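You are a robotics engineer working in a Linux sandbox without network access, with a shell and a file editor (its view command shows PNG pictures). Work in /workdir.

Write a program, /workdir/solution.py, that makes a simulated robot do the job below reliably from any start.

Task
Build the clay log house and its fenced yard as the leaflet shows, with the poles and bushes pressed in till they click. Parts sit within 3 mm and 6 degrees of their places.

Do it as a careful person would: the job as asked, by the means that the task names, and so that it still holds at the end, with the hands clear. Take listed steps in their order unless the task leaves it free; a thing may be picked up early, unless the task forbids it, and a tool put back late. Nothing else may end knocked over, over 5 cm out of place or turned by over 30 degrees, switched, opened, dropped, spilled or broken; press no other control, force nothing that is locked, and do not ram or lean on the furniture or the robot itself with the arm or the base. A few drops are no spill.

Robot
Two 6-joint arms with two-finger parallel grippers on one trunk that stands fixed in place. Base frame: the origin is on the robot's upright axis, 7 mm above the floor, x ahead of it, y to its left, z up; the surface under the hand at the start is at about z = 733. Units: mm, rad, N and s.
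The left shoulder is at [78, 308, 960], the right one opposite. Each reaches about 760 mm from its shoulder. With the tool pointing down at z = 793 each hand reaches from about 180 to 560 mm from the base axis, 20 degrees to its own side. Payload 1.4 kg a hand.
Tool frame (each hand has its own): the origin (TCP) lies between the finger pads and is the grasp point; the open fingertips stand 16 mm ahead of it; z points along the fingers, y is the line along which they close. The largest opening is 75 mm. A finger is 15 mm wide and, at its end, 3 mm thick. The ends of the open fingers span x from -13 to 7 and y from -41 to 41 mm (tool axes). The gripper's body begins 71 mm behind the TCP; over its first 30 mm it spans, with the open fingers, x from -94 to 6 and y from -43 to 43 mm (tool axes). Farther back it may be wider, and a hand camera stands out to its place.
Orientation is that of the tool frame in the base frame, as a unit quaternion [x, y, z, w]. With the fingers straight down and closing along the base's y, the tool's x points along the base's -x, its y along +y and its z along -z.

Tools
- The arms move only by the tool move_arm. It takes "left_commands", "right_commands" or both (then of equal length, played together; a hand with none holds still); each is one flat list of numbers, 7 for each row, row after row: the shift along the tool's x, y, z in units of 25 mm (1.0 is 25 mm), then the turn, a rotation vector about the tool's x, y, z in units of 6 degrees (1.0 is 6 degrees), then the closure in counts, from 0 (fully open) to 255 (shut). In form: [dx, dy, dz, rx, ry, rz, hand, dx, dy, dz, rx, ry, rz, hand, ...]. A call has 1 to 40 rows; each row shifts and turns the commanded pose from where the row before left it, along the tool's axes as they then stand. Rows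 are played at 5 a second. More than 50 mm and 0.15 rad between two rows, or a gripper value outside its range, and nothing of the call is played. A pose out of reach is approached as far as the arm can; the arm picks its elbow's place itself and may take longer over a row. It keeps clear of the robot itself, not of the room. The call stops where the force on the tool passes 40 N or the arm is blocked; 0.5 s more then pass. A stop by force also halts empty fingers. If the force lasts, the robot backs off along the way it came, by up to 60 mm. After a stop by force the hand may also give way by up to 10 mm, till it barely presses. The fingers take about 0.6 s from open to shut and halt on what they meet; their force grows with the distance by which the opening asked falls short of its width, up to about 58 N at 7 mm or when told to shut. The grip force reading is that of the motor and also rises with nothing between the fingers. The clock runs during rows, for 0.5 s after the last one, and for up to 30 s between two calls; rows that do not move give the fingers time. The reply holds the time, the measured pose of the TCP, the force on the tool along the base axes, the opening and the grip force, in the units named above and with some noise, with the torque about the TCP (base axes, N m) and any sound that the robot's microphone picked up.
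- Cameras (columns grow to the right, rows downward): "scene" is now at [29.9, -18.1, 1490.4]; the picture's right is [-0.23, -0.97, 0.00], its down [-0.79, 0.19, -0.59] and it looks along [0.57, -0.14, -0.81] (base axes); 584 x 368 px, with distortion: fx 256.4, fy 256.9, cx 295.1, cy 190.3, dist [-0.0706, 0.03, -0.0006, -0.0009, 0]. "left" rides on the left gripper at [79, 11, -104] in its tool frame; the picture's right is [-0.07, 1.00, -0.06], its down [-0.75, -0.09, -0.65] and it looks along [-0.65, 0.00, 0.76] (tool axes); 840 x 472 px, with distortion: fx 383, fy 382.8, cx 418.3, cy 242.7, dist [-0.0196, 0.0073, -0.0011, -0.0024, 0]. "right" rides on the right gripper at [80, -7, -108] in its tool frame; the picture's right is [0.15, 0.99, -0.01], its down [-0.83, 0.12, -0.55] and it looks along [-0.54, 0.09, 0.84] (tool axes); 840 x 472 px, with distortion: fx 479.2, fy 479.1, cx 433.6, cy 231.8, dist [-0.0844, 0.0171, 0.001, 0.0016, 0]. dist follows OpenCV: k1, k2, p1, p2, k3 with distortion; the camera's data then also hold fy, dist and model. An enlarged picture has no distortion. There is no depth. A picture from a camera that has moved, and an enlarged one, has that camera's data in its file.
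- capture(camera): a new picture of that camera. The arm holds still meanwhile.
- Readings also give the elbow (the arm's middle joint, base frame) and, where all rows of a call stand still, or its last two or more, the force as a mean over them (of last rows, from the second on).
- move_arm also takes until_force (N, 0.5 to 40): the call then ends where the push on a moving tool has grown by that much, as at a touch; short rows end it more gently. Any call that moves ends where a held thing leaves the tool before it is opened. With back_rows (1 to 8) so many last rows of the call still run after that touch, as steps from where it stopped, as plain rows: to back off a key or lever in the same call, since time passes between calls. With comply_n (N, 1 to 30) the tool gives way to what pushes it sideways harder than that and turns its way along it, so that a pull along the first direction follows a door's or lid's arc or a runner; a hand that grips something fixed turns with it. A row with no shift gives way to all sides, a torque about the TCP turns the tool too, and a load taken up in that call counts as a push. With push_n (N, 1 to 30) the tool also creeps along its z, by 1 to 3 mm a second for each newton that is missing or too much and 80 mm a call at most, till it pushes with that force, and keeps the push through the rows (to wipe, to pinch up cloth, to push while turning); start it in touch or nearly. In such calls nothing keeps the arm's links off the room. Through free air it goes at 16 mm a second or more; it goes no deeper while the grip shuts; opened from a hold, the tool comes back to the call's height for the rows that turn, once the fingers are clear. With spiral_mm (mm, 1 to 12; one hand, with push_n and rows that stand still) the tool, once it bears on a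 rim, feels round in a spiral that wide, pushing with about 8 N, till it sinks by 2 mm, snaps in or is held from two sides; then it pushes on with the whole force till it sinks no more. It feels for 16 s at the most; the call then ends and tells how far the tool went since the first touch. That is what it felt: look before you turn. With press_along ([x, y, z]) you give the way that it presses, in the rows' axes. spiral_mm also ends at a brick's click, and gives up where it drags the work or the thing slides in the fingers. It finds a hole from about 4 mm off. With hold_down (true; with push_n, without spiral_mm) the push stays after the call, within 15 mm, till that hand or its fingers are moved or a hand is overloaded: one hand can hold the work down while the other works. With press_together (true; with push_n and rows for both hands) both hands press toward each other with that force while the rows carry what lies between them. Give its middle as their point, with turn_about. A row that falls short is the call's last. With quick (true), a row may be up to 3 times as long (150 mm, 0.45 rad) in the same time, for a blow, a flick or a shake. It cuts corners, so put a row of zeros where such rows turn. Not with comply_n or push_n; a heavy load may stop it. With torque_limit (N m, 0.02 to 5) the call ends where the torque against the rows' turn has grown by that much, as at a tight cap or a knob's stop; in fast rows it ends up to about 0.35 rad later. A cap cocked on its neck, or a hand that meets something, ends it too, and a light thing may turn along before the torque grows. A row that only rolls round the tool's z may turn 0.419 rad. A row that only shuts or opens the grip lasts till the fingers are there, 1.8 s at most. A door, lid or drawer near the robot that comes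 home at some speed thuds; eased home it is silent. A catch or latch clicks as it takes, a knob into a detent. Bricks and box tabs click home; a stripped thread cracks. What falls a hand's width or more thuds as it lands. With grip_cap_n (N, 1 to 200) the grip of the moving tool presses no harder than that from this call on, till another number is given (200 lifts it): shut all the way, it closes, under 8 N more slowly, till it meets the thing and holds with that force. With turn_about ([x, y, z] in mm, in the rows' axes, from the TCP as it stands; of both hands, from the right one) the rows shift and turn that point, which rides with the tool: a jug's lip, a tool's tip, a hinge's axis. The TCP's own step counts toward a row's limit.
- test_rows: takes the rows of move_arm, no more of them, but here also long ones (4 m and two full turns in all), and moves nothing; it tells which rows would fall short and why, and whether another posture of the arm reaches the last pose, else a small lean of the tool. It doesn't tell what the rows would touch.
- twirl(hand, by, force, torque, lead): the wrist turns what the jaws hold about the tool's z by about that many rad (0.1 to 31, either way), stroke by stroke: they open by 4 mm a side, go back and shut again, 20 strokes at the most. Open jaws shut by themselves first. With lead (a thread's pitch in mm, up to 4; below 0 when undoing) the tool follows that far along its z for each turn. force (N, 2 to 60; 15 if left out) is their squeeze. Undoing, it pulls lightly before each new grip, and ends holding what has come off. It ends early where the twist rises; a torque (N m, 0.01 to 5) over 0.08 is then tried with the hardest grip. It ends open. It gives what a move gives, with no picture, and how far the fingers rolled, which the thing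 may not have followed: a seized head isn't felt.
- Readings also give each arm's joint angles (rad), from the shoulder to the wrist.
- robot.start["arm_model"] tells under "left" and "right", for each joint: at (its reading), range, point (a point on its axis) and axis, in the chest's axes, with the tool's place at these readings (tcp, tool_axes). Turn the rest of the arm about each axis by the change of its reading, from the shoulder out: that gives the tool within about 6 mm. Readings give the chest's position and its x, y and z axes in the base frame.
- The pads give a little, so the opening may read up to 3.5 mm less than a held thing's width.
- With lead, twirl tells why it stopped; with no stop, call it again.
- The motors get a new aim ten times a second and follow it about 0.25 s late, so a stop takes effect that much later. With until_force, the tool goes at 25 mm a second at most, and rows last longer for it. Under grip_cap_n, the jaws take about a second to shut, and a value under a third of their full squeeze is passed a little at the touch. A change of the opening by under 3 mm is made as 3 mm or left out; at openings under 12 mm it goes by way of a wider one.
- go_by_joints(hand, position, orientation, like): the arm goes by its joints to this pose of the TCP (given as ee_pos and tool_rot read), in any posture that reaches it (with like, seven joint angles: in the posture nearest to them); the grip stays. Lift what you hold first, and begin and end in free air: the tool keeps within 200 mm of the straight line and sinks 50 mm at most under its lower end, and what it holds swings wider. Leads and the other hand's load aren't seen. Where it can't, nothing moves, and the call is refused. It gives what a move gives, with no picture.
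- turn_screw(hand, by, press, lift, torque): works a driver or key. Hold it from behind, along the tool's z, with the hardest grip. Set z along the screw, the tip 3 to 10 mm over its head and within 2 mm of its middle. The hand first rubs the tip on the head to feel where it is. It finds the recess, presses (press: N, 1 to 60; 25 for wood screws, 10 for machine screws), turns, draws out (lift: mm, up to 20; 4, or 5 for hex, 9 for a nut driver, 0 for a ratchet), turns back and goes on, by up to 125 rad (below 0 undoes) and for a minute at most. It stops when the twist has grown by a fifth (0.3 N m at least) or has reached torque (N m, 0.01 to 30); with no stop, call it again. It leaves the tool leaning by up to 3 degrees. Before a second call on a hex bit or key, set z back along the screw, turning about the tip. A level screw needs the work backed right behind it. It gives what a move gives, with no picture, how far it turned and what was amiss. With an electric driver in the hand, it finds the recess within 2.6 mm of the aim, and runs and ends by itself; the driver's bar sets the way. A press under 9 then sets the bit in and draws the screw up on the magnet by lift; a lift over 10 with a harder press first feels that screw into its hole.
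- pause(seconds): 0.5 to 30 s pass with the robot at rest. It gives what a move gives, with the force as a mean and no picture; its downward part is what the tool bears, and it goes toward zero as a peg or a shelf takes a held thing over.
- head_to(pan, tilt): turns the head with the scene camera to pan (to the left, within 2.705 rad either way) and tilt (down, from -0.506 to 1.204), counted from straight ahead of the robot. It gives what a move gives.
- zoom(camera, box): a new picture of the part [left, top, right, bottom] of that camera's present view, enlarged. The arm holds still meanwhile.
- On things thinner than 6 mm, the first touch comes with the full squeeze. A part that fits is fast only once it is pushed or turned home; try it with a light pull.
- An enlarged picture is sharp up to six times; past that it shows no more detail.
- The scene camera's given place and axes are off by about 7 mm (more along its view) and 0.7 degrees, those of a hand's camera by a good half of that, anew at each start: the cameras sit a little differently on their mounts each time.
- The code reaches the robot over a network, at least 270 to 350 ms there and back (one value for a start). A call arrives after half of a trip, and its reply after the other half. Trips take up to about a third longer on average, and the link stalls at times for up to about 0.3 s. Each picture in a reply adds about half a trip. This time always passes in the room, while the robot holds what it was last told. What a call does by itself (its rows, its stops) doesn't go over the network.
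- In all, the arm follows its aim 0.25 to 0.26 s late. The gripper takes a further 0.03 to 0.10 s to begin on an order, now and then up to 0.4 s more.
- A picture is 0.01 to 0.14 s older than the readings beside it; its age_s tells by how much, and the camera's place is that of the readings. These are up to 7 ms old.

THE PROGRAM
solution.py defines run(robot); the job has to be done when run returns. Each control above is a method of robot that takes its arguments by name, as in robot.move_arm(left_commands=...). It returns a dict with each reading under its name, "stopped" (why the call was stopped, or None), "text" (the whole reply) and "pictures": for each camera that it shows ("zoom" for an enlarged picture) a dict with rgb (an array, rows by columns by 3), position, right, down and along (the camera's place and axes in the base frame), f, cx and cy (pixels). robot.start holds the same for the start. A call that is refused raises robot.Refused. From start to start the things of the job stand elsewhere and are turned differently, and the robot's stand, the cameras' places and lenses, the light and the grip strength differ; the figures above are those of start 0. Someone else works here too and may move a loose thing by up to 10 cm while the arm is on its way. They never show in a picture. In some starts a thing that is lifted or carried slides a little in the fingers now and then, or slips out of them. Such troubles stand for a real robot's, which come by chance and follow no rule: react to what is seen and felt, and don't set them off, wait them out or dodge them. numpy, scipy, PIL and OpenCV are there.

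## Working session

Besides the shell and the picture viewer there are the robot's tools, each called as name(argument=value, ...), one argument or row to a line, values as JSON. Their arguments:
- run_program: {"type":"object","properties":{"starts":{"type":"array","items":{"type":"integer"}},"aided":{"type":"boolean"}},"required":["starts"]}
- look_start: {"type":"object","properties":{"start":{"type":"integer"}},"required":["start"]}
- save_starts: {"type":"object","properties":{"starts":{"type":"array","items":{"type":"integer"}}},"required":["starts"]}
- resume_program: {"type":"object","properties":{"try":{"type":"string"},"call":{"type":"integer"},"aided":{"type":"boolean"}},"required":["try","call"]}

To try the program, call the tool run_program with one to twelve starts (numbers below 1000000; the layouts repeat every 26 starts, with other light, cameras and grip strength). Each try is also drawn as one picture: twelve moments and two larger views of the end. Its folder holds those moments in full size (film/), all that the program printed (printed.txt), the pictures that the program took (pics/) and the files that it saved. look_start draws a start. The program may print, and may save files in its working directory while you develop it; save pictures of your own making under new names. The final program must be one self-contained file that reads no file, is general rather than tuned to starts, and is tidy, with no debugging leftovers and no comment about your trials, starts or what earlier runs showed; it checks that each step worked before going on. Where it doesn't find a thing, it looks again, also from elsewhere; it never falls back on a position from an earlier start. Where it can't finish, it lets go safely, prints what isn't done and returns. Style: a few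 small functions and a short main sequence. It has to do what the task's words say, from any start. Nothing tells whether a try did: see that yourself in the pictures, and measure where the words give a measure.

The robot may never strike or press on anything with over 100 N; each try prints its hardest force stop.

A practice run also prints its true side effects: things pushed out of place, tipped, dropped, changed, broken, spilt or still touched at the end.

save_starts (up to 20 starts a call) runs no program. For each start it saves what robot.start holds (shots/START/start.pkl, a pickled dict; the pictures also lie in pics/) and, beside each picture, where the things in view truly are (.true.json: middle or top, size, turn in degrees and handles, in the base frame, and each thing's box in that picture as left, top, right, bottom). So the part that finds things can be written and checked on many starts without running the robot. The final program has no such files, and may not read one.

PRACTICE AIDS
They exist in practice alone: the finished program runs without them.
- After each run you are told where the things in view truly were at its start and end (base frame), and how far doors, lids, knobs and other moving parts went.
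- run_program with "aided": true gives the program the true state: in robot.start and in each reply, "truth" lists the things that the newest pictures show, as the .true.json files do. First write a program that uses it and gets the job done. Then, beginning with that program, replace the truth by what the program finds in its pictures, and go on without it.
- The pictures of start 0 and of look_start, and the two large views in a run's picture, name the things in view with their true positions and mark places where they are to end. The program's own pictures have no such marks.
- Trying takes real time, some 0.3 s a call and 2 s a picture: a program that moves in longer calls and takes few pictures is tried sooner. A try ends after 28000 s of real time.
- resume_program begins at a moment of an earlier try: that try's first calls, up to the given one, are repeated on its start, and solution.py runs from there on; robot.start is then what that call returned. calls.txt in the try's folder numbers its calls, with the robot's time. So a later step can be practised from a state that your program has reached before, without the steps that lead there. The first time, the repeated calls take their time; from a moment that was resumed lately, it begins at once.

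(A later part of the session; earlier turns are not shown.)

```bash
cd /workdir && cat src/g_plans.py src/k_main.py
```

```text
# ---------------------------------------------------------------- keeping clear

FACETS = unit(np.array([(x, y, z) for x, y, z in product((-3, 0, 3), (-3, 0, 3), (-4, 0, 4))
                        if 0 < np.count_nonzero((x, y, z)) < 3], float))


@lru_cache(None)
def extents(kind):
    return (np.vstack(pieces_of(kind, np.eye(4))) @ FACETS.T).max(0)


@lru_cache(None)
def hand_balls(opening):
    """Middles and radii of balls that fill the fingers, the gripper's body and the camera."""
    balls = [(-44, 0, -140, 45), (*CAMERA, 30), (35, 0, -125, 25), *product((-62, -26), (-32, 32), [-100], [36])]
    for z, side in product((14.5, 11, 7, 2, -4, -11, -19, -28, -38, -50), (-1, 1)):
        radius, back = np.interp(z, (-60, 16), (12.5, 1.5)), np.interp(z, (-60, -32, 16), (-94, -50, -6))
        balls += [(x, side * (opening / 2 + radius), z, radius) for x in np.linspace(back + radius, 7 - radius, 5)]
    return np.array(balls)


def arm_balls(arm, angles, *openings):
    balls, links = np.vstack([hand_balls(round(opening)) for opening in openings]), arm.links(angles)
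    limbs, elbow = np.insert(np.linspace(links[:-1], links[1:], 5)[1:].reshape(-1, 3), 3, 45, 1), (*links[1], 82)
    return np.vstack([np.c_[apply(arm.forward(angles), balls[:, :3]), balls[:, 3]], limbs, elbow])


def hand_pieces(tool, width):
    """The fingers and the gripper's body, for hiding in pictures."""
    finger = np.vstack([block((back, 7), (0, thick), (z,)) for back, thick, z in ((-7, 3, 16), (-50, 17, -32))])
    root = np.vstack([finger[4:], block((-94, 7), (0, 28), (-60, -75))])
    jaws = [(piece + (0, width / 2 + 0.5, 0)) * (1, side, 1) for piece in (finger, root) for side in (-1, 1)]
    return [apply(tool, piece) for piece in (*jaws, block((-94, 6), (-45, 45), (-71, -110)))]


def cut_off(piece, heights):
    """What of a convex piece lies over a plane, given its corners' heights over that."""
    over, under = heights > 0, heights <= 0
    shares = heights[over, None] / (heights[over, None] - heights[under])
    return np.vstack([piece[over], *piece[over, None] + shares[..., None] * (piece[under] - piece[over, None])])


def screens(thing, others, eye):
    """What of the other things may stand between a thing and an eye."""
    corners, eye, found = np.vstack(pieces_of(thing.kind, np.eye(4))), apply(inv(thing.pose), eye), []
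    for piece, axis in product(all_pieces(others), np.vstack([np.eye(3), -np.eye(3)])):
        level = (corners @ axis).max()
        heights = apply(inv(thing.pose), piece) @ axis - level
        if eye @ axis > level and heights.max() > 0:
            found.append(cut_off(piece, heights))
    return found


def gap_between(balls, others):
    return (norm(balls[:, None, :3] - others[:, :3], axis=2) - balls[:, 3:] - others[:, 3]).min(1)


class Obstacles:
    """Things, each wrapped in a few planes; they may be taken to give by some mm."""

    def __init__(self, things, left_out=None, give=0):
        self.planes = np.array([np.c_[FACETS, give - extents(thing.kind)] @ inv(thing.pose)
                                for thing in things if thing is not left_out])

    def gaps(self, points):
        return (self.planes @ np.insert(points, 3, 1, 1).T).max(1).min(0)

    def clearance(self, balls):
        """The least gap to any ball; the large ones have to keep farther off."""
        return (self.gaps(balls[:, :3]) - 1.25 * balls[:, 3]).min()

    def bear(self, part):
        """Whether a part touches something without being sunk in it."""
        return bool(self.gaps(np.vstack(part.pieces)).min() < 7 and (self.gaps(part.points + (0, 0, 4)) < -1).mean() < 0.3)


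# ---------------------------------------------------------------- choosing grips

GRIPS = {  # thickness, height of the fingertips, and their places along the part
    'lower side wall': (11, 18, (0, -15, 15)), 'window wall': (11, 10, (0, -15, 15)), 'gable': (11, 38, (0, -14, 14)),
    'plain end wall': (11, 19, (0, -20, 20)), 'doorway wall': (11, 19, (-21, 21)), 'door': (6, 11, (0,)),
    'short fence': (6.4, 9, (0,)), 'long fence': (6.4, 6, (-11, 11)), 'pole': (12, 36, (0,)), 'dowel': (4, 22, (0,)),
    'beam': (10, 1.5, (0, -10, 10)), 'roof half': (12, 49.5, (0, -10, 10)), 'bush': (22, 12, (0,))}
ALONG, UPWARD = turn('z', 90), turn('x', 90)
PINCHES = {  # more places for the fingers, to lift a part that has fallen over and to pass it on; they close along y
    'lower side wall': [(spot @ UPWARD, 36) for spot in pair(17, 0, 18)],
    'window wall': [(spot @ UPWARD, 27) for spot in pair(17, 0, 13.5)],
    **dict.fromkeys(('plain end wall', 'doorway wall'), [(spot @ UPWARD, 36) for spot in pair(24, 0, 18)]),
    'gable': [(shift(z=31) @ UPWARD, 62), *((spot, 11) for spot in pair(28, 0, 18))],
    'door': [(shift(z=-3) @ ALONG, 20), (shift(z=19) @ ALONG, 20), (shift(z=9) @ UPWARD, 34)],
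    'short fence': [(shift(z=12) @ ALONG, 47), *((spot @ UPWARD, 39) for spot in pair(19, 0, 11.5))],
    'long fence': [(spot @ UPWARD, width) for x, z, width in ((36, 11.5, 39), (12, 15.5, 24)) for spot in pair(x, 0, z)],
    'pole': [(shift(z=z), 12) for z in (9, 26)],
    'beam': [(spot, 10) for spot in pair(28, 0, 5)],
    'roof half': [(spot, width) for side in (-1, 1) for middle in [shift(0, side * 36, 21) @ turn('x', -side * 37)]
                  for spot, width in ((middle @ ALONG, 50), (middle @ UPWARD, 5))],
    'bush': [(BALL_MIDDLE @ turn('z', yaw), 22) for yaw in range(0, 180, 30)]}
ROUND, CLICKING, LYING = ('pole', 'bush', 'dowel'), ('pole', 'bush'), ('beam', 'roof half', 'bush')
PITCHES = (-30, -20, -10, 0, 10, 20, 30, 38, 46, 53)
DOOR_PITCHES = (10, 13, 16)  # at which the fingers fit between the dowels


class Grip:
    """The tool's pose in a part's frame, the width that it holds, and how much less sure it is than the best."""

    def __init__(self, pose, width, cost, spare=16, approach=None):
        self.pose, self.width, self.opening, self.cost = pose, width, min(width + spare, 75), cost
        self.approach = approach or self  # how the tool stands before the fingers shut

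    @cached_property
    def narrow(self):
        """The same with the fingers opened less, for tight places."""
        return Grip(self.pose, self.width, self.cost + 5, 6)

    @cached_property
    def headroom(self):
        """How far the fingertips stay above the part's foot."""
        return apply(self.pose, block((-6, 7), (-self.width / 2 - 3, self.width / 2 + 3), [16]))[:, 2].min()


def fingers_at(spot, yaw, pitch, beyond=0):
    """The tool's pose when it comes from above at this yaw and pitch, with the fingertips so far beyond a spot."""
    return spot @ turn('z', yaw) @ turn('y', -pitch) @ DOWN @ shift(z=beyond - 16)


def backed(tool, distance):
    """The pose from which the fingers come to this one: from above if they slide in that way, or else from behind."""
    return shift(z=distance) @ tool if abs(tool[2, 1]) < 0.2 and tool[2, 2] < -0.5 else tool @ shift(z=-distance)


Hold = namedtuple('Hold', 'cost arm grip part pose')  # an arm with a grip on a part that is in this pose


@lru_cache(None)
def grips_for(kind):
    width, height, offsets = GRIPS[kind]
    if kind == 'bush':
        return [Grip(fingers_at(inv(ball_lying()) @ shift(z=height), yaw, pitch, 3.8) @ shift(x=-1.8), width, 0)
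                for yaw in range(0, 360, 15) for pitch in PITCHES]
    grips = [Grip(fingers_at(turn('z', yaw) @ shift(offset, 0, height + abs(pitch) / 12), 0, pitch), width, rank)
             for yaw in range(0, 360, 30 if kind in ROUND else 180)
             for pitch in (DOOR_PITCHES if kind == 'door' else PITCHES) for rank, offset in enumerate(offsets)]
    if kind == 'roof half':
        grips += [Grip(fingers_at(shift(0, y, 42 - 0.75 * abs(y)), yaw, pitch), 50, 8 + abs(y) / 10)
                  for y, yaw, pitch in product((-30, 0, 30), (-90, 90), PITCHES)]
    return grips


@lru_cache(None)
def any_grips(kind):
    """The grips and the pinches, wide and narrow."""
    pinches = [Grip(fingers_at(spot, yaw, pitch, 4.5 - 2.5 * abs(np.sin(np.radians(2 * pitch)))), width, 1)
               for (spot, width), yaw, pitch in product(PINCHES[kind], (0, 180), range(-180, 180, 15))]
    body = np.insert(marks(kind), 3, 2.5, 1)
    grips = grips_for(kind) + [grip for grip in pinches if gap_between(body, finger_balls(grip)).min() > 0]
    return grips + [grip.narrow for grip in grips]


@lru_cache(None)
def slanted_grips(kind):
    """Grips that are approached at a slant, which reaches farther: a wall that stands free tips into line as they shut."""
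    def approach(grip, slant):
        tips = apply(grip.pose, (0, 0, 16))
        depth = marks(kind)[:, 2].max() - 5 - tips[2]
        pivot, spare = shift(*tips + (0, 0, depth / 2)), 13 + depth * abs(slant) / 60
        pose = pivot @ turn('x', slant) @ inv(pivot) @ grip.pose
        return Grip(shift(z=max(0, 2 - Grip(pose, grip.width + spare, 0).headroom)) @ pose, grip.width, 0, spare)

    return [Grip(grip.pose, grip.width, grip.cost, approach=approach(grip, side * slant))
            for grip, side, slant in product(grips_for(kind), (-1, 1), (15, 25, 32, 39, 46))]


@lru_cache(None)
def finger_balls(grip):
    """The room that a hand takes up on its way to a grip."""
    balls = hand_balls(round(grip.opening))
    return np.vstack([np.c_[apply(grip.pose @ shift(z=-back), balls[:, :3]), balls[:, 3]] for back in (0, 40)])


def turns_of(kind, pose):
    """The poses that come to the same as this one."""
    return [pose @ turn('z', yaw) for yaw in range(0, 360, 30 if kind in ROUND else 360 if kind == 'roof half' else 180)]


def from_above(tool, leaning=22):
    return tool[2, 2] < -0.5 and abs(tool[2, 1]) < np.sin(np.radians(leaning))


def awkwardness(arm, kind, pose, grip, obstacles, leaning=22):
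    """How hard it is to come down to a grip on a part in this pose; infinite where it cannot be done."""
    tool = pose @ grip.pose
    poses, (pitch, lean) = [tool, backed(tool, 50)], np.degrees(np.arcsin(-tool[2, :2].clip(-1, 1)))
    slack = arm.slack(tool) if from_above(tool, leaning) else -1
    cramped = 0
    if kind in CLICKING and np.isclose(pose[2, 2], 1):  # the command for a firm push lies nearer to the trunk
        slack, cramped = min(slack, apply(tool, CAMERA)[0] - 255), max(0, 5 - grip.headroom)
    if slack < 0 or cramped > 2 or arm.slack(poses[1]) < 0:
        return np.inf
    there, before = (arm.inverse(pose) for pose in poses)
    balls = np.vstack([arm_balls(arm, there, grip.width, grip.opening), arm_balls(arm, before, grip.opening)])
    clearance = obstacles.clearance(balls + (0, 0, 4, 0))
    if clearance < 1:
        return np.inf
    return max(0, 25 - slack) / 5 + max(0, 5 - clearance) + cramped + ((pitch - 8) / 25) ** 2 + abs(lean) / 5


def cheapest_first(options):
    return sorted((option for option in options if option[0] < np.inf), key=lambda option: option[0])


def all_holds(arms, part, grips=grips_for):
    """Every arm with every grip; after repeated setbacks their costs are varied, so that others get their turn."""
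    setbacks = max(0, arms[0].scene.setbacks - 1)
    lots = np.random.default_rng(setbacks)
    return [Hold(grip.cost + setbacks * lots.random(), arm, grip, part, part.pose) for arm in arms for grip in grips(part.kind)]


def carried(holds, poses, obstacles, leaning=22):
    """Those of the holds that also work with the part in one of these poses, the easiest first."""
    found = []
    for hold in holds:
        costs = [awkwardness(hold.arm, hold.part.kind, pose, hold.grip, obstacles, leaning) for pose in poses]
        found.append(hold._replace(cost=hold.cost + min(costs), pose=poses[np.argmin(costs)]))
    return cheapest_first(found)


def takings(arms, things, part, grips=grips_for, give=0):
    """The holds by which a part can be lifted from where it is; a lying one only seems to be sunk in the ground."""
    scene, obstacles = arms[0].scene, Obstacles(things, part, give)
    if obstacles.gaps(np.vstack([part.points + (0, 0, height) for height in (16, 30, 45)])).min() < -3:
        return []
    lowest = min(np.vstack(part.pieces), key=lambda point: point[2])
    pose = shift(z=np.clip(scene.support(lowest) - lowest[2], 0, 7) * (part.pose[2, 2] < 0.5)) @ part.pose
    holds = carried(all_holds(arms, part, grips), [pose], obstacles, 22 if part.kind in ROUND else 50)
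    if holds or not (part.kind in WALLS and pose[2, 2] > 0.98 and scene.on_table(part)):
        return holds
    return cheapest_first(hold._replace(cost=hold.cost + awkwardness(hold.arm, None, pose, hold.grip.approach, obstacles, 50))
                          for hold in all_holds(arms, part, slanted_grips))


def moves(arms, things, parts, targets):
    """The ways to take one of the parts to one of the targets, the easiest first."""
    return cheapest_first(chain(*(carried(takings(arms, things, part), targets, Obstacles(things, part))
                                  for part in parts)))


MEETINGS = np.array([shift(x, y, 970) @ turn('z', yaw) @ turn('x', roll)
                     for roll, x, y, yaw in product((0, -35, 35), (430, 340), (0, -130, 130), range(0, 360, 15))])


@lru_cache(None)
def meeting_slacks(arm, grip):
    return np.array([min(arm.slack(tool), arm.slack(backed(tool, 50)), 40) if tool[2, 2] < 0.3 and tool[0, 2] > -0.5 else 0
                     for tool in MEETINGS @ grip.pose])


def meeting(holds, obstacles):
    """A pose of the part in which two hands can have these holds on it at once, or None."""
    def apart(balls):
        return gap_between(*(some * (1, 1, 1, 1.2) for some in balls)).min() > 3

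    if apart(finger_balls(hold.grip) for hold in holds):
        slacks = np.minimum(*(meeting_slacks(hold.arm, hold.grip) for hold in holds))
        for _, pose in best_first(zip(slacks[slacks > 15], MEETINGS[slacks > 15]))[:9:4]:
            balls = [np.vstack([arm_balls(arm, arm.inverse(backed(pose @ grip.pose, back)), opening)
                                for back, opening in ((0, grip.opening), (25, grip.opening), (50, 75))])
                     for _, arm, grip, *_ in holds]
            if apart(balls) and obstacles.clearance(np.vstack(balls)) > 10:
                return pose
    return None


def passings(holds, onward, obstacles):
    """Ways to pass a part from one of the holds to an onward one, the easiest first; that one has the meeting's pose."""
    for hold, other in sorted(product(holds, onward), key=lambda two: two[0].cost + two[1].cost):
        giving = hold._replace(grip=hold.grip.narrow)
        if hold.arm is not other.arm and (pose := meeting((giving, other), obstacles)) is not None:
            yield hold, other._replace(pose=pose)


def way_across(arms, holds, seats, obstacles):
    """The first passing from hand to hand on a way from one of the holds to a seat, or None. A bush is too small."""
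    if not holds or holds[0].part.kind == 'bush':
        return None
    onward = carried(all_holds(arms, holds[0].part), seats, obstacles)
    for passing in passings(holds, onward, obstacles):
< truncated lines 288-319 >
...itude is None:
        attitude = ball_lying() if part.kind == 'bush' else np.eye(4)
    for yaw in range(0, 360, 30):
        rest = turn('z', yaw) @ attitude
        rooms = sample(room, scene.plan.project(spots[:, None] + apply(rest, marks(part.kind)) * (1, 1, 0))).min(1)
        costs = (45 - rooms).clip(0) / 8 + norm(spots - part.pose[:3, 3], axis=1) / 150
        found += [(cost, shift(*spot[:2], scene.support(spot)) @ rest) for cost, spot in zip(costs[rooms > 12], spots[rooms > 12])]
    return cheapest_first(found)


def way_to_rest(holds, places, obstacles, onward=None):
    """The easiest way to lay a part down at one of the places, or None; from there one of the onward holds has to work."""
    best, holds = [], [hold for hold in holds if places and from_above(places[0][1] @ hold.grip.pose)]
    for cost, pose in places:
        if best and cost + holds[0].cost > best[0].cost - 3:
            break
        near = [[hold for hold in group if 170 < norm((pose[:3, 3] - hold.arm.shoulder)[:2]) < 520][:40]
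                for group in (holds, onward or [])]
        there = carried(near[0], [pose], obstacles)[:1] if near[1] or not onward else []
        further = carried(near[1], [pose], obstacles) if there and onward else []
        if there and (further or not onward):
            cost += further[0].cost - onward[0].cost if onward else 0
            best = cheapest_first([*best, there[0]._replace(cost=there[0].cost + cost)])
    return best[0] if best else None


def overreach(arm, kind, pose, ways):
    """By how many mm a part is too far off for an arm, roughly, at each of these shifts."""
    sight = pose[:2, 3] + ways - arm.shoulder[:2]
    lengthwise = 0.7 if kind in ROUND else (unit(sight) @ pose[:2, 0]) ** 2
    return norm(sight, axis=1) - 480 - 75 * lengthwise


def nearer(arms, thing):
    return min(arms, key=lambda arm: norm(thing.pose[:3, 3] - arm.shoulder))


def handy(scene, arm, kind, poses, others, limit):
    """Whether an arm holds a part with ease in one of these poses."""
    obstacles = Obstacles(scene.fixtures + others)
    return any(grip.cost + awkwardness(arm, kind, pose, grip, obstacles) < limit * 15 / scene.margin
               for grip in grips_for(kind) for pose in poses)


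def lawn_ways(scene, arms):
    """Shifts of the lawn, the best first, each with its cost: the arms should reach the places of their parts."""
    ways = np.vstack([(0, 0), list(product(range(310, 450, 10), range(-140, 180, 10))) - scene.lawn.pose[:2, 3]])
    excess, house, fine = [np.full(len(ways), -scene.margin)], scene.house, True
    for kind, place in list(chain(*STEPS))[len(scene.built):]:
        pose = scene.lawn.pose @ place
        source = next((part for part in scene.parts if part.kind == kind == 'bush'), scene.racks[kind not in WALLS])
        excess += [overreach(nearer(arms, source), kind, pose, ways), 255 - pose[0, 3] - ways[:, 0]]
        fine = fine and handy(scene, nearer(arms, source), kind, turns_of(kind, pose), house, 1.5)
        house.append(Thing(kind, pose))
    return rated_ways(ways, np.max(excess, 0) + scene.margin, fine)


def rack_ways(scene, arms, rack):
    """Shifts of a rack, the best first, each with its cost: its parts should come within reach."""
    ways, arm, parts = np.array(list(product(range(-200, 41, 10), range(-120, 121, 10)))), nearer(arms, rack), scene.riders(rack)
    points = apply(rack.pose @ shift(z=-RACK_TOP), marks('wall rack')) + np.insert(ways, 2, 0, 1)[:, None]
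    overhang = (sample(1 - scene.table, scene.plan.project(points), 1) + (points[..., 0] < 215)).sum(1)
    swept = np.array([scene.paper_in(footprint([rack], [(0, 0), way])) for way in ways])
    ways = ways[(overhang <= overhang[~ways.any(1)]) & (swept < swept.min() + 800)]
    excess = [overreach(arm, part.kind, part.pose, ways) + scene.margin - 30 for part in parts]
    fine = all(handy(scene, arm, part.kind, [part.pose], [rack], 4) for part in parts)
    return rated_ways(ways, 2 * np.max([np.zeros(len(ways)), *excess], 0), fine)


def rated_ways(ways, excess, fine):
    """A board that is fine where it lies may stay at no cost; very short ways are left out."""
    lengths = norm(ways, axis=1)
    costs = np.where(lengths > 0, excess + lengths / 20 + 8, excess * (not fine))
    return sorted((cost, tuple(way)) for cost, way in zip(costs, ways) if not 0 < norm(way) < 20)


def arrangement(scene, arms):
    """The shifts that bring the lawn and the racks within reach, in an order in which they do not meet."""
    def swept(board, *ways):
        return cv2.convexHull(np.vstack([grounds[board] + np.float32(way) for way in ways]))

    lawn, best, least = scene.lawn, [], np.inf
    grounds = {board: footprint([board]) for board in (lawn, *scene.racks)}
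    options = {rack: rack_ways(scene, arms, rack) for rack in scene.racks}
    for total, way in lawn_ways(scene, arms):
        if total >= least:
            break
        moves = [(lawn, way)]
        for rack in scene.racks:
            for (cost, own), first in product(options[rack], (False, True)):
                beyond = own + 15 * unit(np.array(own))
                if not (any(way) and overlap(swept(lawn, 15 * unit(np.array(way)), way), swept(rack, own if first else (0, 0)))
                        or any(own) and overlap(swept(rack, beyond - own, beyond), swept(lawn, (0, 0) if first else way))):
                    moves.insert(0 if first else len(moves), (rack, own))
                    total += cost
                    break
        if len(moves) == 3 and total < least:
            best, least = moves, total
    return [(board, np.array(way)) for board, way in best if any(way)]

# ---------------------------------------------------------------- the job

def ways_on(scene, hands, part, seats):
    """Holds by which a part that cannot go straight to its seat is laid down more handily, freed or passed on."""
    obstacles, holds = Obstacles(scene.things, part), takings(hands, scene.things, part)
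    onward = carried(all_holds(hands, part), seats, obstacles)
    if part.kind in (STANDING if scene.setbacks > 1 else LYING) and holds and onward:
        yield way_to_rest(holds, resting_places(scene, part, []), obstacles, onward)
    for tilt in range(51, int(np.degrees(np.arccos(0.999 * part.pose[2, 2]))) - 25, 20) if part.kind == 'bush' else ():
        places = resting_places(scene, part, [], ball_lying(tilt))
        yield way_to_rest(takings(hands, scene.things, part, any_grips), places, obstacles)
    hemmed_in = not takings(hands, scene.things, part, any_grips, 3)
    for other in scene.parts:
        if other is not part and other.kind in (STANDING if hemmed_in else LYING) and norm(other.middle - part.middle) < 130:
            rest = [thing for thing in scene.things if thing is not other]
            freed = takings(hands, rest, part, any_grips) if hemmed_in else moves(hands, rest, [part], seats)
            yield freed and way_aside(scene, hands, other, [footprint([part], margin=60)])


def next_move(scene, hands, kind, seats):
    """The hold by which to take the next part, strays on the lawn first; it has no pose if it has to be changed."""
    parts = scene.riders(scene.lawn) or [part for part in scene.parts if part.kind == kind]
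    wanted = [part for part in parts if part.kind == kind]
    if not parts:
        raise Lost(f'no {kind} is in sight')
    for hold in chain(moves(hands, scene.things, wanted, seats), *(ways_on(scene, hands, part, seats) for part in wanted)):
        if hold:
            return hold
    for give, part in product((0, 3, 6), parts):
        holds, scene.latest = takings(hands, scene.things, part, any_grips, give), part
        passing = part in wanted and way_across(hands, holds, seats, Obstacles(scene.things, part))
        if passing or holds and (part not in wanted or part.pose[2, 2] < 0.9 or scene.setbacks > 5):
            return (passing or holds)[0]._replace(pose=None)
    raise Stuck(f'no {kind} can be brought to its place')


def hand_over(scene, giver, hold):
    DBG('===== pass', giver.name, untwist(hold.pose))
    giver.error = np.eye(4)
    hold.arm.park()
    giver.travel(giver.holding(hold.pose))
    part = scene.latest = giver.held
    scene.parts.append(part)
    try:
        hold.arm.examine(part, hold.grip)
        hold.arm.take(part, hold.grip, giver)
    finally:
        scene.parts = [other for other in scene.parts if other is not part]


def resting_hold(scene, hand, seats=()):
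    """A way to lay down what a hand holds: upright, flat, or else as it hangs; best where it can be passed on to a seat."""
    kind, obstacles = hand.load.kind, Obstacles(scene.things)
    rests = [pose for rest in attitudes(kind, FALLEN[kind], 360) for pose in turns_of(kind, rest)]
    flat, hanging = min(rests, key=lambda rest: (rest @ hand.true_grip.pose)[2, 2]), grounded(kind, DOWN @ hand.load.pose)
    onward = [hold for hold in all_holds(scene.hands, hand.held, any_grips) if seats and hold.grip.cost < 5
              and from_above(flat @ hold.grip.pose) and way_across(scene.hands, [hold], seats, obstacles)]
    for attitude, further in [(None, [])] * (kind in STANDING) + [(flat, onward), (flat, []), (hanging, [])]:
        if hold := way_to_rest([hand.hold], resting_places(scene, hand.held, [], attitude), obstacles, further):
            return hold
    raise Stuck(f'there is no room for the {kind}')


def onward_hold(scene, hands, kind, seats):
    """Passes what is held from hand to hand till it can be set into its seat; gives that hold, or one to lay it down."""
    for passes in range(4):
        giver, obstacles = next(hand for hand in hands if hand.load), Obstacles(scene.things)
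        if giver.load.kind != kind:
            break
        if any(grip.pose is giver.grip.pose for grip in grips_for(kind)):
            for hold in carried([giver.hold], seats, obstacles):
                return hold
        if passes == 3 or not (passing := way_across(hands, [giver.hold], seats, obstacles)):
            break
        hand_over(scene, giver, passing[1])
    return resting_hold(scene, giver, seats * (giver.load.kind == kind))


def place_part(scene, hands, kind, place):
    for _ in range(5):
        seats = turns_of(kind, scene.lawn.pose @ place)
        hold = None if any(hand.load for hand in hands) else fetch(lambda: next_move(scene, hands, kind, seats))
        if hold is None or hold.pose is None:
            hold = onward_hold(scene, hands, kind, seats)
        DBG('fetched', hold.part.kind, hold.arm.name, hold.cost)
        if any(hold.pose is seat for seat in seats):
            fitting = Fitting(hold.arm, hold.pose)
            fitting.insert()
            fitting.release()
            scene.built.append((kind, place))
            return
        hold.arm.lay_down(hold.pose)
    raise Stuck(f'the {kind} does not come to lie handily')


def withdraw(scene, hands, wanted=()):
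    """Takes the hands out of the way; they keep only a part of a wanted kind."""
    for hand in sorted(hands, key=lambda hand: (bool(hand.load), hand.opening < 75)):
        if hand.load:
            hand.note(hand.robot.pause(seconds=1))
            if hand.width < hand.grip.width - 4:
                scene.latest, hand.load = hand.held, None
                scene.parts.append(scene.latest)
        if hand.load:
            hand.lift(shift(z=60) @ hand.pose)
            if hand.load.kind not in wanted:
                hand.lay_down(resting_hold(scene, hand).pose)
        elif hand.opening < 75:
            hand.let_go()
        hand.give_way()


def look_again(scene, hands):
    """Looks for the part last dealt with, then over the whole table, and from the hands too for what is still missing."""
    kept = [part for part in scene.parts if part is scene.latest]
    scene.phantoms = [] if scene.missing else scene.phantoms[-2:]
    if kept and (scene.latest.misses > 1 or not nearer(hands, scene.latest).seek(scene.latest)):
        scene.phantoms.append(kept.pop())
    for hand in hands:
        hand.park()
    scene.survey(kept)
    for (x, y, distance, bearing), hand in product(((430, -170, 410, 25), (200, -450, 370, -120)), hands[::-1]):
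        if scene.missing and not hand.load:
            with suppress(Stuck):
                hand.scout(np.array([x, y * hand.side, scene.height]), distance, bearing * hand.side)


def persist(scene, hands, action, *details):
    """Tries a step several times, and tells if it worked.

    After a trouble it withdraws the hands and looks anew; after the same one again, it also takes the part anew.
    """
    troubles = []
    for attempt in range(TRIES):
        try:
            scene.setbacks = attempt
            if attempt:
                withdraw(scene, hands, details[:troubles.count(troubles[-1]) % 2])
                look_again(scene, hands)
            if attempt and action is place_part:
                (bring_near if attempt % 2 else nudge)(scene, hands)
            action(scene, hands, *details)
            scene.margin, scene.phantoms = 15, []
            return True
        except Trouble as trouble:
            print(f'{trouble}; looking again')
            troubles.append(str(trouble))
            TROUBLE(trouble)
            CKPT(scene, hands)
            scene.margin = min(scene.margin + 10 * isinstance(trouble, Stuck), 45)
    with suppress(Trouble):
        withdraw(scene, hands)
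    return False


def set_up(robot, hands, pan):
    """Raises and calibrates the arms, and looks over the table."""
    for hand in hands:
        hand.rise()
    head = Head(robot, pan)
    lawn = Lawn(head)
    calibrate(hands, head, lawn)
    scene = Scene(head, hands, lawn)
    for hand, other in zip(hands, hands[::-1]):
        hand.scene, hand.other = scene, other
    scene.survey()
    scene.homes = {board.kind: board.pose for board in (lawn, *scene.racks)}
    return scene


def find_work(robot, hands):
    """Sets up, if need be again with the head turned otherwise; gives the scene or None."""
    for pan in (0, 0, 0.2, -0.2):
        try:
            return set_up(robot, hands, pan)
        except Trouble as trouble:
            print(f'{trouble}; looking again')
    return None


def run(robot):
    if RESUME: scene, hands = RESTORE(robot)
    else:
        hands = [Hand(robot, 'left'), Hand(robot, 'right')]
        scene = find_work(robot, hands)
    if scene is None:
        print('Nothing is built.')
        return
    STATE['scene'] = scene
    CKPT(scene, hands)
    if not scene.built:
        persist(scene, hands, bring_near)
    for kind, place in list(chain(*STEPS))[len(scene.built):]:
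        CKPT(scene, hands)
        DBG('=====', kind)
        if not persist(scene, hands, place_part, kind, place):
            print('Not built:', ', '.join(KIT[len(scene.built):]))
            return
    CKPT(scene, hands)
    if not persist(scene, hands, put_racks_back):
        print('The racks are not back in their places.')
```

```bash
cd /workdir && cat src/h_hands.py; sed -n 285,322p src/g_plans.py
```

```text
# ---------------------------------------------------------------- moving about, looking and taking

LOW_VIEWS = [*product((260, 320, 400, 480), (25, 35, 50))]  # the camera's distance and dip
HIGH_VIEWS = [*product((220, 280), (45, 60, 75)), (340, 35), (420, 35)]


class Hand(Arm):
    """An arm at work in the scene."""

    def __init__(self, robot, name):
        super().__init__(robot, name)
        self.scene = self.other = self.load = self.grip = None
        self.error = np.eye(4)  # takes the arm's poses to where its camera finds them, beside the lawn

    @property
    def tool(self):
        return self.error @ self.pose

    @property
    def held(self):
        return Thing(self.load.kind, self.tool @ self.load.pose)

    @property
    def true_grip(self):
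        return Grip(inv(self.load.pose), self.grip.width, 0)

    @property
    def hold(self):
        slid = norm(untwist(self.load.pose @ self.grip.pose)) > 7
        return Hold(0, self, self.true_grip if slid else Grip(self.grip.pose, self.grip.width, 0), self.held, None)

    def holding(self, pose):
        """The arm's pose that brings the load to this one."""
        return inv(self.error) @ pose @ inv(self.load.pose)

    def bulk(self):
        """The larger balls that fill the arm."""
        balls = arm_balls(self, self.angles, self.width)
        return balls[balls[:, 3] > 7]

    def room(self, angles, obstacles, others):
        """How far the arm and its load would stay from things and from the other arm."""
        balls = arm_balls(self, angles, self.width)
        apart = gap_between(balls[balls[:, 3] > 7], others).min()
        if self.load:
            balls = np.vstack([balls, np.insert(apply(self.forward(angles), self.load.points), 3, 0, 1)])
        return min(obstacles.clearance(balls), apart / 2.5 - 5, 4 * self.camera_room(angles) + 10)

    def detours(self, goal):
        """Lists of poses by way of which the tool may go to a goal, the plainest and lowest first."""
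        out, back = [[end] * int(self.slack(end) > 0) for end in (self.pose, goal) @ shift(z=-70)]
        for between in [], [self.parked], out + back, [*out, self.parked, *back]:
            for level in self.scene.height + np.array([0, 120, 170, 230, 300, 380]):
                up, over = [[shift(z=level - end[2, 3]) @ end] * int(end[2, 3] < level - 15) for end in (self.pose, goal)]
                yield up + between + over
        for (first, end), way in product((([], self.pose), ([], goal), ([self.parked], goal)), FACETS):
            if self.slack(aside := shift(*90 * way) @ end) > 0:
                yield [*first, aside]

    def route(self, goal):
        """The stops on the lowest clear way to a pose, or None."""
        obstacles, others, routes = Obstacles(self.scene.things), self.other.bulk(), []
        if self.slack(goal) < -25 or self.room(self.inverse(goal), obstacles, others) < -10:
            DBG('REFUSED', self.slack(goal), self.room(self.inverse(goal), obstacles, others))
            return None
        for detour in self.detours(goal):
            stops = np.clip([self.inverse(pose) for pose in (self.pose, *detour, goal)], JOINT_LOW + 0.06, JOINT_HIGH - 0.06)
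            path = np.linspace(stops[:-1], stops[1:], 14, axis=1).reshape(-1, 6)
            rooms = np.array([self.room(angles, obstacles, others) for angles in path])
            ends = [rooms[k] - 3 + 60 * norm(path - path[k], axis=1) for k in (0, -1)]
            lack = max(0, (np.min(ends, 0).clip(max=25) - rooms).max())
            if lack == 0 or rooms.min() > min(0, rooms[0] - 3):
                routes.append((lack + bool(self.load) * max(self.forward(stop)[2, 3] for stop in stops) / 25, stops[1:]))
            if lack == 0:
                break
        return cheapest_first(routes)[0][1] if routes else None

    def travel(self, *goals):
        """Goes to the first of these poses to which there is a way."""
        for goal in goals:
            stops = [] if norm(difference(goal, self.pose)) < 12 else self.route(goal)
            if stops is not None:
                for angles in stops:
                    self.jump(angles)
                return
        raise Stuck(f'the {self.name} arm finds no clear way')

    def park(self):
        self.travel(self.parked)

    def give_way(self):
        if not self.load:
            self.park()

    def viewpoints(self, thing, earlier, stands, bearings=range(-180, 180, 15)):
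        """Poses from which the camera sees a thing well, and from another side than these earlier cameras."""
        points, middle, options = thing.points, thing.middle, []
        others = np.vstack([self.other.bulk() - (0, 0, depth, 0) for depth in (0, 50)])
        obstacles, blinds = Obstacles(self.scene.things), Obstacles(self.scene.things, thing)
        fingers = arm_balls(self.other, self.other.angles, self.other.width)
        for (distance, dip), bearing in product(stands, bearings):
            pose = self.gazing(middle, distance, bearing, dip)
            if self.slack(pose) > 0 and self.room(self.inverse(pose), obstacles, others) > 25:
                eye = apply(pose, self.mount[:3, 3])
                sights = (points[:, None] + unit(eye - middle) * np.arange(12, distance, 14)[:, None]).reshape(-1, 3)
                gaps = gap_between(np.insert(sights, 3, 3, 1), fingers[fingers[:, 3] > 4])
                free = (np.minimum(blinds.gaps(sights), gaps).reshape(len(points), -1) > 0).all(1)
                alike = np.cos(np.radians([heading(middle - camera[:3, 3]) - bearing for camera in earlier]))
                options.append((5 * free.mean() - (3 + 0.7 * alike) @ alike ** 4 - distance / 200 - dip / 60
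                                - 0.3 * norm(self.inverse(pose) - self.angles), pose))
        return [pose for _, pose in best_first(options)[:8]]

    def face(self, thing, earlier, stands):
        """Goes to a good viewpoint, or as near to one as it can."""
        with suppress(Stuck):
            self.travel(*self.viewpoints(thing, earlier, stands))

    def picture(self, points):
        """A picture that takes in these points."""
        whole = View(None, self.lens, self.pose @ self.mount)
        pixels = whole.project(points).clip(0, 2 * self.lens[:2, 2])
        middle = whole.pose[:3, 3] + 200 * whole.ray((pixels.min(0) + pixels.max(0)) / 2)
        return self.look(middle, (np.ptp(pixels, axis=0) / (3.5, 2) + 1).max() / whole.scale(middle))

    def screened(self, view, thing, left_out=None):
        """The picture with the hands and whatever stands before a thing marked."""
        others = [other for other in self.scene.house[1:] + self.scene.parts if other not in (thing, left_out)]
        view.hide(screens(thing, others + self.scene.fixtures[1:2], view.pose[:3, 3])
                  + hand_pieces(view.pose @ inv(self.mount), self.width)
                  + hand_pieces(self.other.tool, self.other.width))
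        return view

    def close_up(self, part, margin=25):
        return self.screened(self.picture(np.vstack(part.points[:, None] + margin * FACETS)), part)

    def lawn_view(self, thing):
        """A picture of a thing over the lawn, with the camera located by the lawn; None if that fails."""
        lawn = self.scene.lawn
        view = self.picture(np.vstack([*thing.pieces, *lawn.pieces]))
        seen = lawn.seen_in(view)
        DBG(' lawn', self.name, None if seen is None else difference(seen, lawn.pose))
        if seen is None:
            return None
        if norm(difference(seen, lawn.pose)) > 12:
            self.scene.move(lawn, seen)
            raise Lost('the lawn has moved')
        self.error = lawn.pose @ inv(seen)
        view.pose = self.error @ view.pose
        return view

    def examine(self, part, grip):
        """Finds a part's exact pose from two sides, and stays before it."""
        least = 0.2 if part.kind in ('roof half', 'bush') or part is self.scene.latest else 0.36
        before, self.scene.latest = backed(part.pose @ grip.approach.pose, 50), part
        self.other.give_way()
        self.face(part, [before @ self.mount], HIGH_VIEWS)
        views = [self.close_up(part)]
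        self.travel(before)
        views.append(self.close_up(part))
        spread = np.sqrt(np.square([(6, 6, 2.5), (4, 4, 5)]) @ part.pose[:3, :3] ** 2).ravel()
        options = [located(views, Thing(part.kind, pose), spread, self.scene.support(part.middle))
                   for pose in ([part.pose] if self.other.load else either_way(part.kind, [part.pose]))]
        score, found = max(options, key=lambda option: option[0] + 0.04 * (option is options[0]))
        if score < least * 0.93 ** self.scene.setbacks or doubles(found, self.scene.house):
            raise Lost(f'the {part.kind} is not where it was')
        part.pose = found.pose
        if part.kind == 'door' and not self.other.load:
            part.pose = knob_up(face_on(views, part.pose), part.pose)

    def seek(self, part):
        """Looks for a part that may have come to lie in any way, under or near its last place; tells if it is found."""
        drop, obstacles = part.middle[2] - self.scene.support(part.middle), Obstacles(self.scene.things, part)
        fallen, views = Thing(part.kind, shift(z=min(20 - drop, 0)) @ part.pose), []
        straight = [shift(z=-depth) @ part.pose for depth in np.arange(0, drop + 1, 20)]
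        self.other.give_way()
        for _ in range(3):
            self.face(fallen, [view.pose for view in views], HIGH_VIEWS[3:])
            views.append(self.scene.balanced(self.close_up(fallen, 80)))
            options = [(0, None)]
            for view in views:
                view.hide(all_pieces(thing for thing in self.scene.house[1:] + self.scene.parts if thing is not part))
            for pose in either_way(part.kind, straight + tumbled(views[-2:], fallen)) if views[1:] else []:
                guess = Thing(part.kind, pose)
                score, found = located([self.screened(view, guess, part) for view in views[-2:]], guess,
                                       (5, 5, 5, 8, 8, 8), self.scene.support(guess.middle))
                options += [(score * likelihood(found), found)] * obstacles.bear(found)
            score, found = best_first(options)[0]
            if views[1:]: SOUGHT(self, views[-2:], part, fallen, score, found)
            if score > 0.28:
                part.pose = levelled(found)
                return True
        return False

    def scout(self, spot, distance, bearing):
        """Looks round a spot on the table for the missing parts, and notes those that a closer look bears out."""
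        scene, known = self.scene, len(self.scene.parts)
        self.travel(*self.viewpoints(Thing('bush', shift(*spot)), [], product([distance], (55, 62)), [bearing]))
        plan = plan_of(self.look(spot, 1000), lambda point: self.look(point, 150), scene.height, 850)
        unseen = cv2.dilate(1 - plan.rgb.any(2).astype(np.uint8), np.ones((15, 15)))
        unseen[:len(scene.paper)] |= scene.paper
        scene.gather(scene.balanced(plan), FALLEN, unseen, True)
        SCOUTED(scene, plan)
        for part in scene.parts[known:]:
            if not self.seek(part):
                scene.parts.remove(part)
                scene.phantoms.append(part)
        self.park()

    def lower(self, tool, opening):
        """Brings the fingers to a pose."""
        self.other.give_way()
        self.travel(backed(tool, 50))
        self.opening = opening
        self.slide(backed(tool, 28), 8)
        self.settle(backed(tool, 28), (2, 2, 2 - 4 * min(tool[2, 2], 0), 2, 2, 2))
        self.slide(tool, 10)
        self.settle(tool, 1.5)

    def lift(self, goal):
        """Draws straight back to a pose, as far as the arm reaches."""
        with suppress(Stuck):
            self.slide(goal, 10)

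    def grasp(self, thing, grip):
        self.lower(thing.pose @ grip.pose, grip.opening)
        self.set_jaws(0)
        DBG('gripped', difference(self.pose, thing.pose @ grip.pose), self.width)
        if not -3 < self.width - grip.width < 3:
            thing.misses += self.width < 2
            raise Lost(f'the fingers miss the {thing.kind}')

    def take(self, part, grip, giver=None):
        self.grasp(part, grip.approach)
        slip = untwist(inv(self.pose) @ part.pose @ grip.approach.pose) * (1, 0, 1, 0, 1, 0)
        self.load, self.grip, self.error = Thing(part.kind, twist(slip) @ inv(grip.pose)), grip, np.eye(4)
        self.scene.parts.remove(part)
        if giver:
            giver.let_go()
            giver.park()
        else:
            self.lift(shift(z=60) @ self.pose)

    def lay_down(self, pose):
        self.error = np.eye(4)
        self.travel(self.holding(shift(z=50) @ pose))
        self.slide(self.holding(shift(z=10) @ pose), 10)
        self.settle(self.holding(shift(z=8) @ pose), (3, 3, 4, 2, 2, 3))
        self.slide(self.holding(pose), 4, (0, 0, -3))
        self.scene.latest = self.held
        self.scene.parts.append(self.scene.latest)
        self.let_go()

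    def let_go(self):
        self.load = None
        self.set_jaws(self.width + 14)
        self.lift(backed(self.pose, 50))
        self.set_jaws(75)


def likelihood(part):
    """A part most often comes to rest level, and seldom upside down."""
    return 1 + 0.12 * (abs(part.pose[2, :3]).max() > 0.98) - 0.35 * (part.pose[2, 2] < -0.9 and part.kind != 'bush')


def levelled(part):
    """A part's pose; a round one that lies on its side is turned about its axis till its y is level."""
    return part.pose @ turn('z', heading(-part.pose[2]) if part.kind in ROUND and part.pose[2, 2] < 0.95 else 0)


def crossing(sights, pose, middle, spread):
    """Where the middle of a part is, near a pose, by its poses in several views."""
    weight, pull = np.diag(1 / np.square(spread)), np.zeros(3)
    for view, sight in sights:
        ray = unit(apply(sight, middle) - view.pose[:3, 3]) @ pose[:3, :3]
        across = np.eye(3) - np.outer(ray, ray)
        weight, pull = weight + across, pull + across @ (apply(inv(pose) @ sight, middle) - middle)
    return shift(*apply(pose, middle + np.linalg.solve(weight, pull)) - apply(sight, middle)) @ sight


def tumbled(views, part):
    """Likely poses of a part that lies in any way, some way off."""
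    kind, middle, options = part.kind, marks(part.kind).mean(0), []
    if kind == 'bush':
        spots = [view.ground(view.pose[:3, 3] + view.ray(heart), part.middle[2]) for view in views
                 for heart in rose_hearts(view, part.middle, 150) if not sample(view.cover, [heart])]
        return distinct([((norm(spots - spot, axis=1) < 18).sum(), shift(*spot) @ inv(BALL_MIDDLE)) for spot in spots], 6)
    rolls = [0] if kind in ('pole', 'beam') else range(0, 360 if kind == 'roof half' else 181, 18)
    flat, leaning = attitudes(kind, FALLEN[kind], 5), attitudes(kind, product(range(-90, 91, 18), rolls), 10)
    poses = [shift(*part.middle - apply(rest, middle)) @ rest for rest in flat + leaning]
    for found in zip(*(sweep(view, kind, poses, 90, 2.5) for view in views)):
        scores, sights = zip(*found)
        pose = crossing(zip(views, sights), sights[0], middle, (40, 40, 40))
        misses = [norm(view.project(apply(pose, middle)) - view.project(apply(sight, middle))) / view.scale(part.middle)
                  for view, sight in zip(views, sights)]
        options.append((np.mean(scores) / (1 + (max(misses) / 8) ** 2), pose))
    return distinct(options[:len(flat)], 8) + distinct(options[len(flat):], 10)


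def located(views, part, spread, floor):
    """A part's pose from close pictures, with its score; it is known to about this spread along its own axes."""
    if part.kind != 'bush':
        return by_outline(views, part, spread, floor)
    sights = [bush_in(view, part.pose, spread[0]) for view in views]
    score, pose = best_first((min(2 * score, 0.6), pose) for score, pose in reversed(sights))[0]
    LOCATED(views, part, spread, floor, Thing('bush', pose), score, sights)
    return (score, Thing('bush', pose)) if score or len(views) == 1 else upturned_bush(views, (pose @ BALL_MIDDLE)[:3, 3])


def upturned_bush(views, middle):
    """A bush near a point that shows its peg and but few of its roses, with its score."""
    rests = [shift(*middle - (0, 0, 12)) @ turn('z', yaw) @ ball_lying(tilt)
             for yaw in range(0, 360, 15) for tilt in range(85, 180, 13)]
    scores = np.sum([[score for score, _ in sweep(view, 'upturned bush', rests, 16, 1)] for view in views], 0)
    score, found = by_outline(views, Thing('upturned bush', rests[scores.argmax()]), (6, 6, 6, 8, 8, 1), 0)
    hearts = sum(len(rose_hearts(view, found.middle, 15)) for view in views)
    return min(score, 0.35) * (hearts > 1), Thing('bush', found.pose)


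def by_outline(views, part, spread, floor):
    middle, spread = shift(*marks(part.kind).mean(0)), np.array(spread)
    foot = min(floor + 1 - part.pose[2, 3], middle[2, 3]) if part.pose[2, 2] > 0.9 else WHOLE
    axis = np.eye(6)[3 + spread[3:].argmax()] * spread
    turned = [part.pose @ middle @ twist(share * axis) @ inv(middle) for share in np.linspace(-2, 2, 7)]
    sights = [search(view, part.kind, turned, 16, 1, foot)[0][1] for view in views]
    guesses = [part.pose] + [crossing(chosen, part.pose, middle[:3, 3], spread[:3])
                             for chosen in [*zip(zip(views, sights)), zip(views, sights)]]
    options = [rated(views, part.kind, guess, spread / 2, foot, 0.3) for guess in guesses]
    odd = [norm(untwist(inv(part.pose) @ found.pose) / spread) for _, found in options]
    score, found = best_first((score / (1 + (off / 8) ** 2), found) for (score, found), off in zip(options, odd))[0]
    LOCATED(views, part, spread, floor, found, score, options)
    return score, found
        return None
    onward = carried(all_holds(arms, holds[0].part), seats, obstacles)
    for passing in passings(holds, onward, obstacles):
        return passing
    between = [hold for hold in all_holds(arms, holds[0].part, any_grips) if hold.grip.cost < 5 and onward]
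    return next((two for two in passings(holds[:12], between, obstacles) if any(passings(two[1:], onward, obstacles))), None)


# ---------------------------------------------------------------- choosing places

def footprint(things, ways=((0, 0),), margin=0):
    """The ground that things cover at these shifts and between them."""
    corners = np.vstack(all_pieces(things))[:, :2].astype(np.float32)
    offsets = np.array(ways)[:, None] + margin * FACETS[:, :2]
    return cv2.convexHull((cv2.convexHull(corners) + offsets.reshape(-1, 2)).reshape(-1, 2).astype(np.float32))


def overlap(ground, other, before=None):
    """Whether two pieces of ground overlap, or do so more than the first did before."""
    return cv2.intersectConvexConvex(ground, other)[0] > 150 + (before is not None and cv2.intersectConvexConvex(before, other)[0])


def resting_places(scene, part, lanes, attitude=None):
    """Poses, each with a cost, in which a part lies free on the table or the yard rack, outside these lanes."""
    def corners(ground):
        return scene.plan.project(np.insert(ground[:, 0], 2, scene.height, 1)).round().astype(np.int32)

    free, found = (scene.table > scene.paper).astype(np.uint8), []
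    others = [other for other in [scene.lawn, scene.racks[0], *scene.parts] if other is not part]
    for ground in [*lanes, *(footprint([other]) for other in others)]:
        cv2.fillConvexPoly(free, corners(ground), 0)
    cv2.polylines(free, [corners(footprint(scene.racks[1:]))], True, 0, 3)
    room = cv2.distanceTransform(free, cv2.DIST_L2, 3)
    spots = np.array(list(product(range(240, 600, 15), range(-600, 601, 15), [scene.height])))
    if attitude is None:
        attitude = ball_lying() if part.kind == 'bush' else np.eye(4)
    for yaw in range(0, 360, 30):
        rest = turn('z', yaw) @ attitude
```

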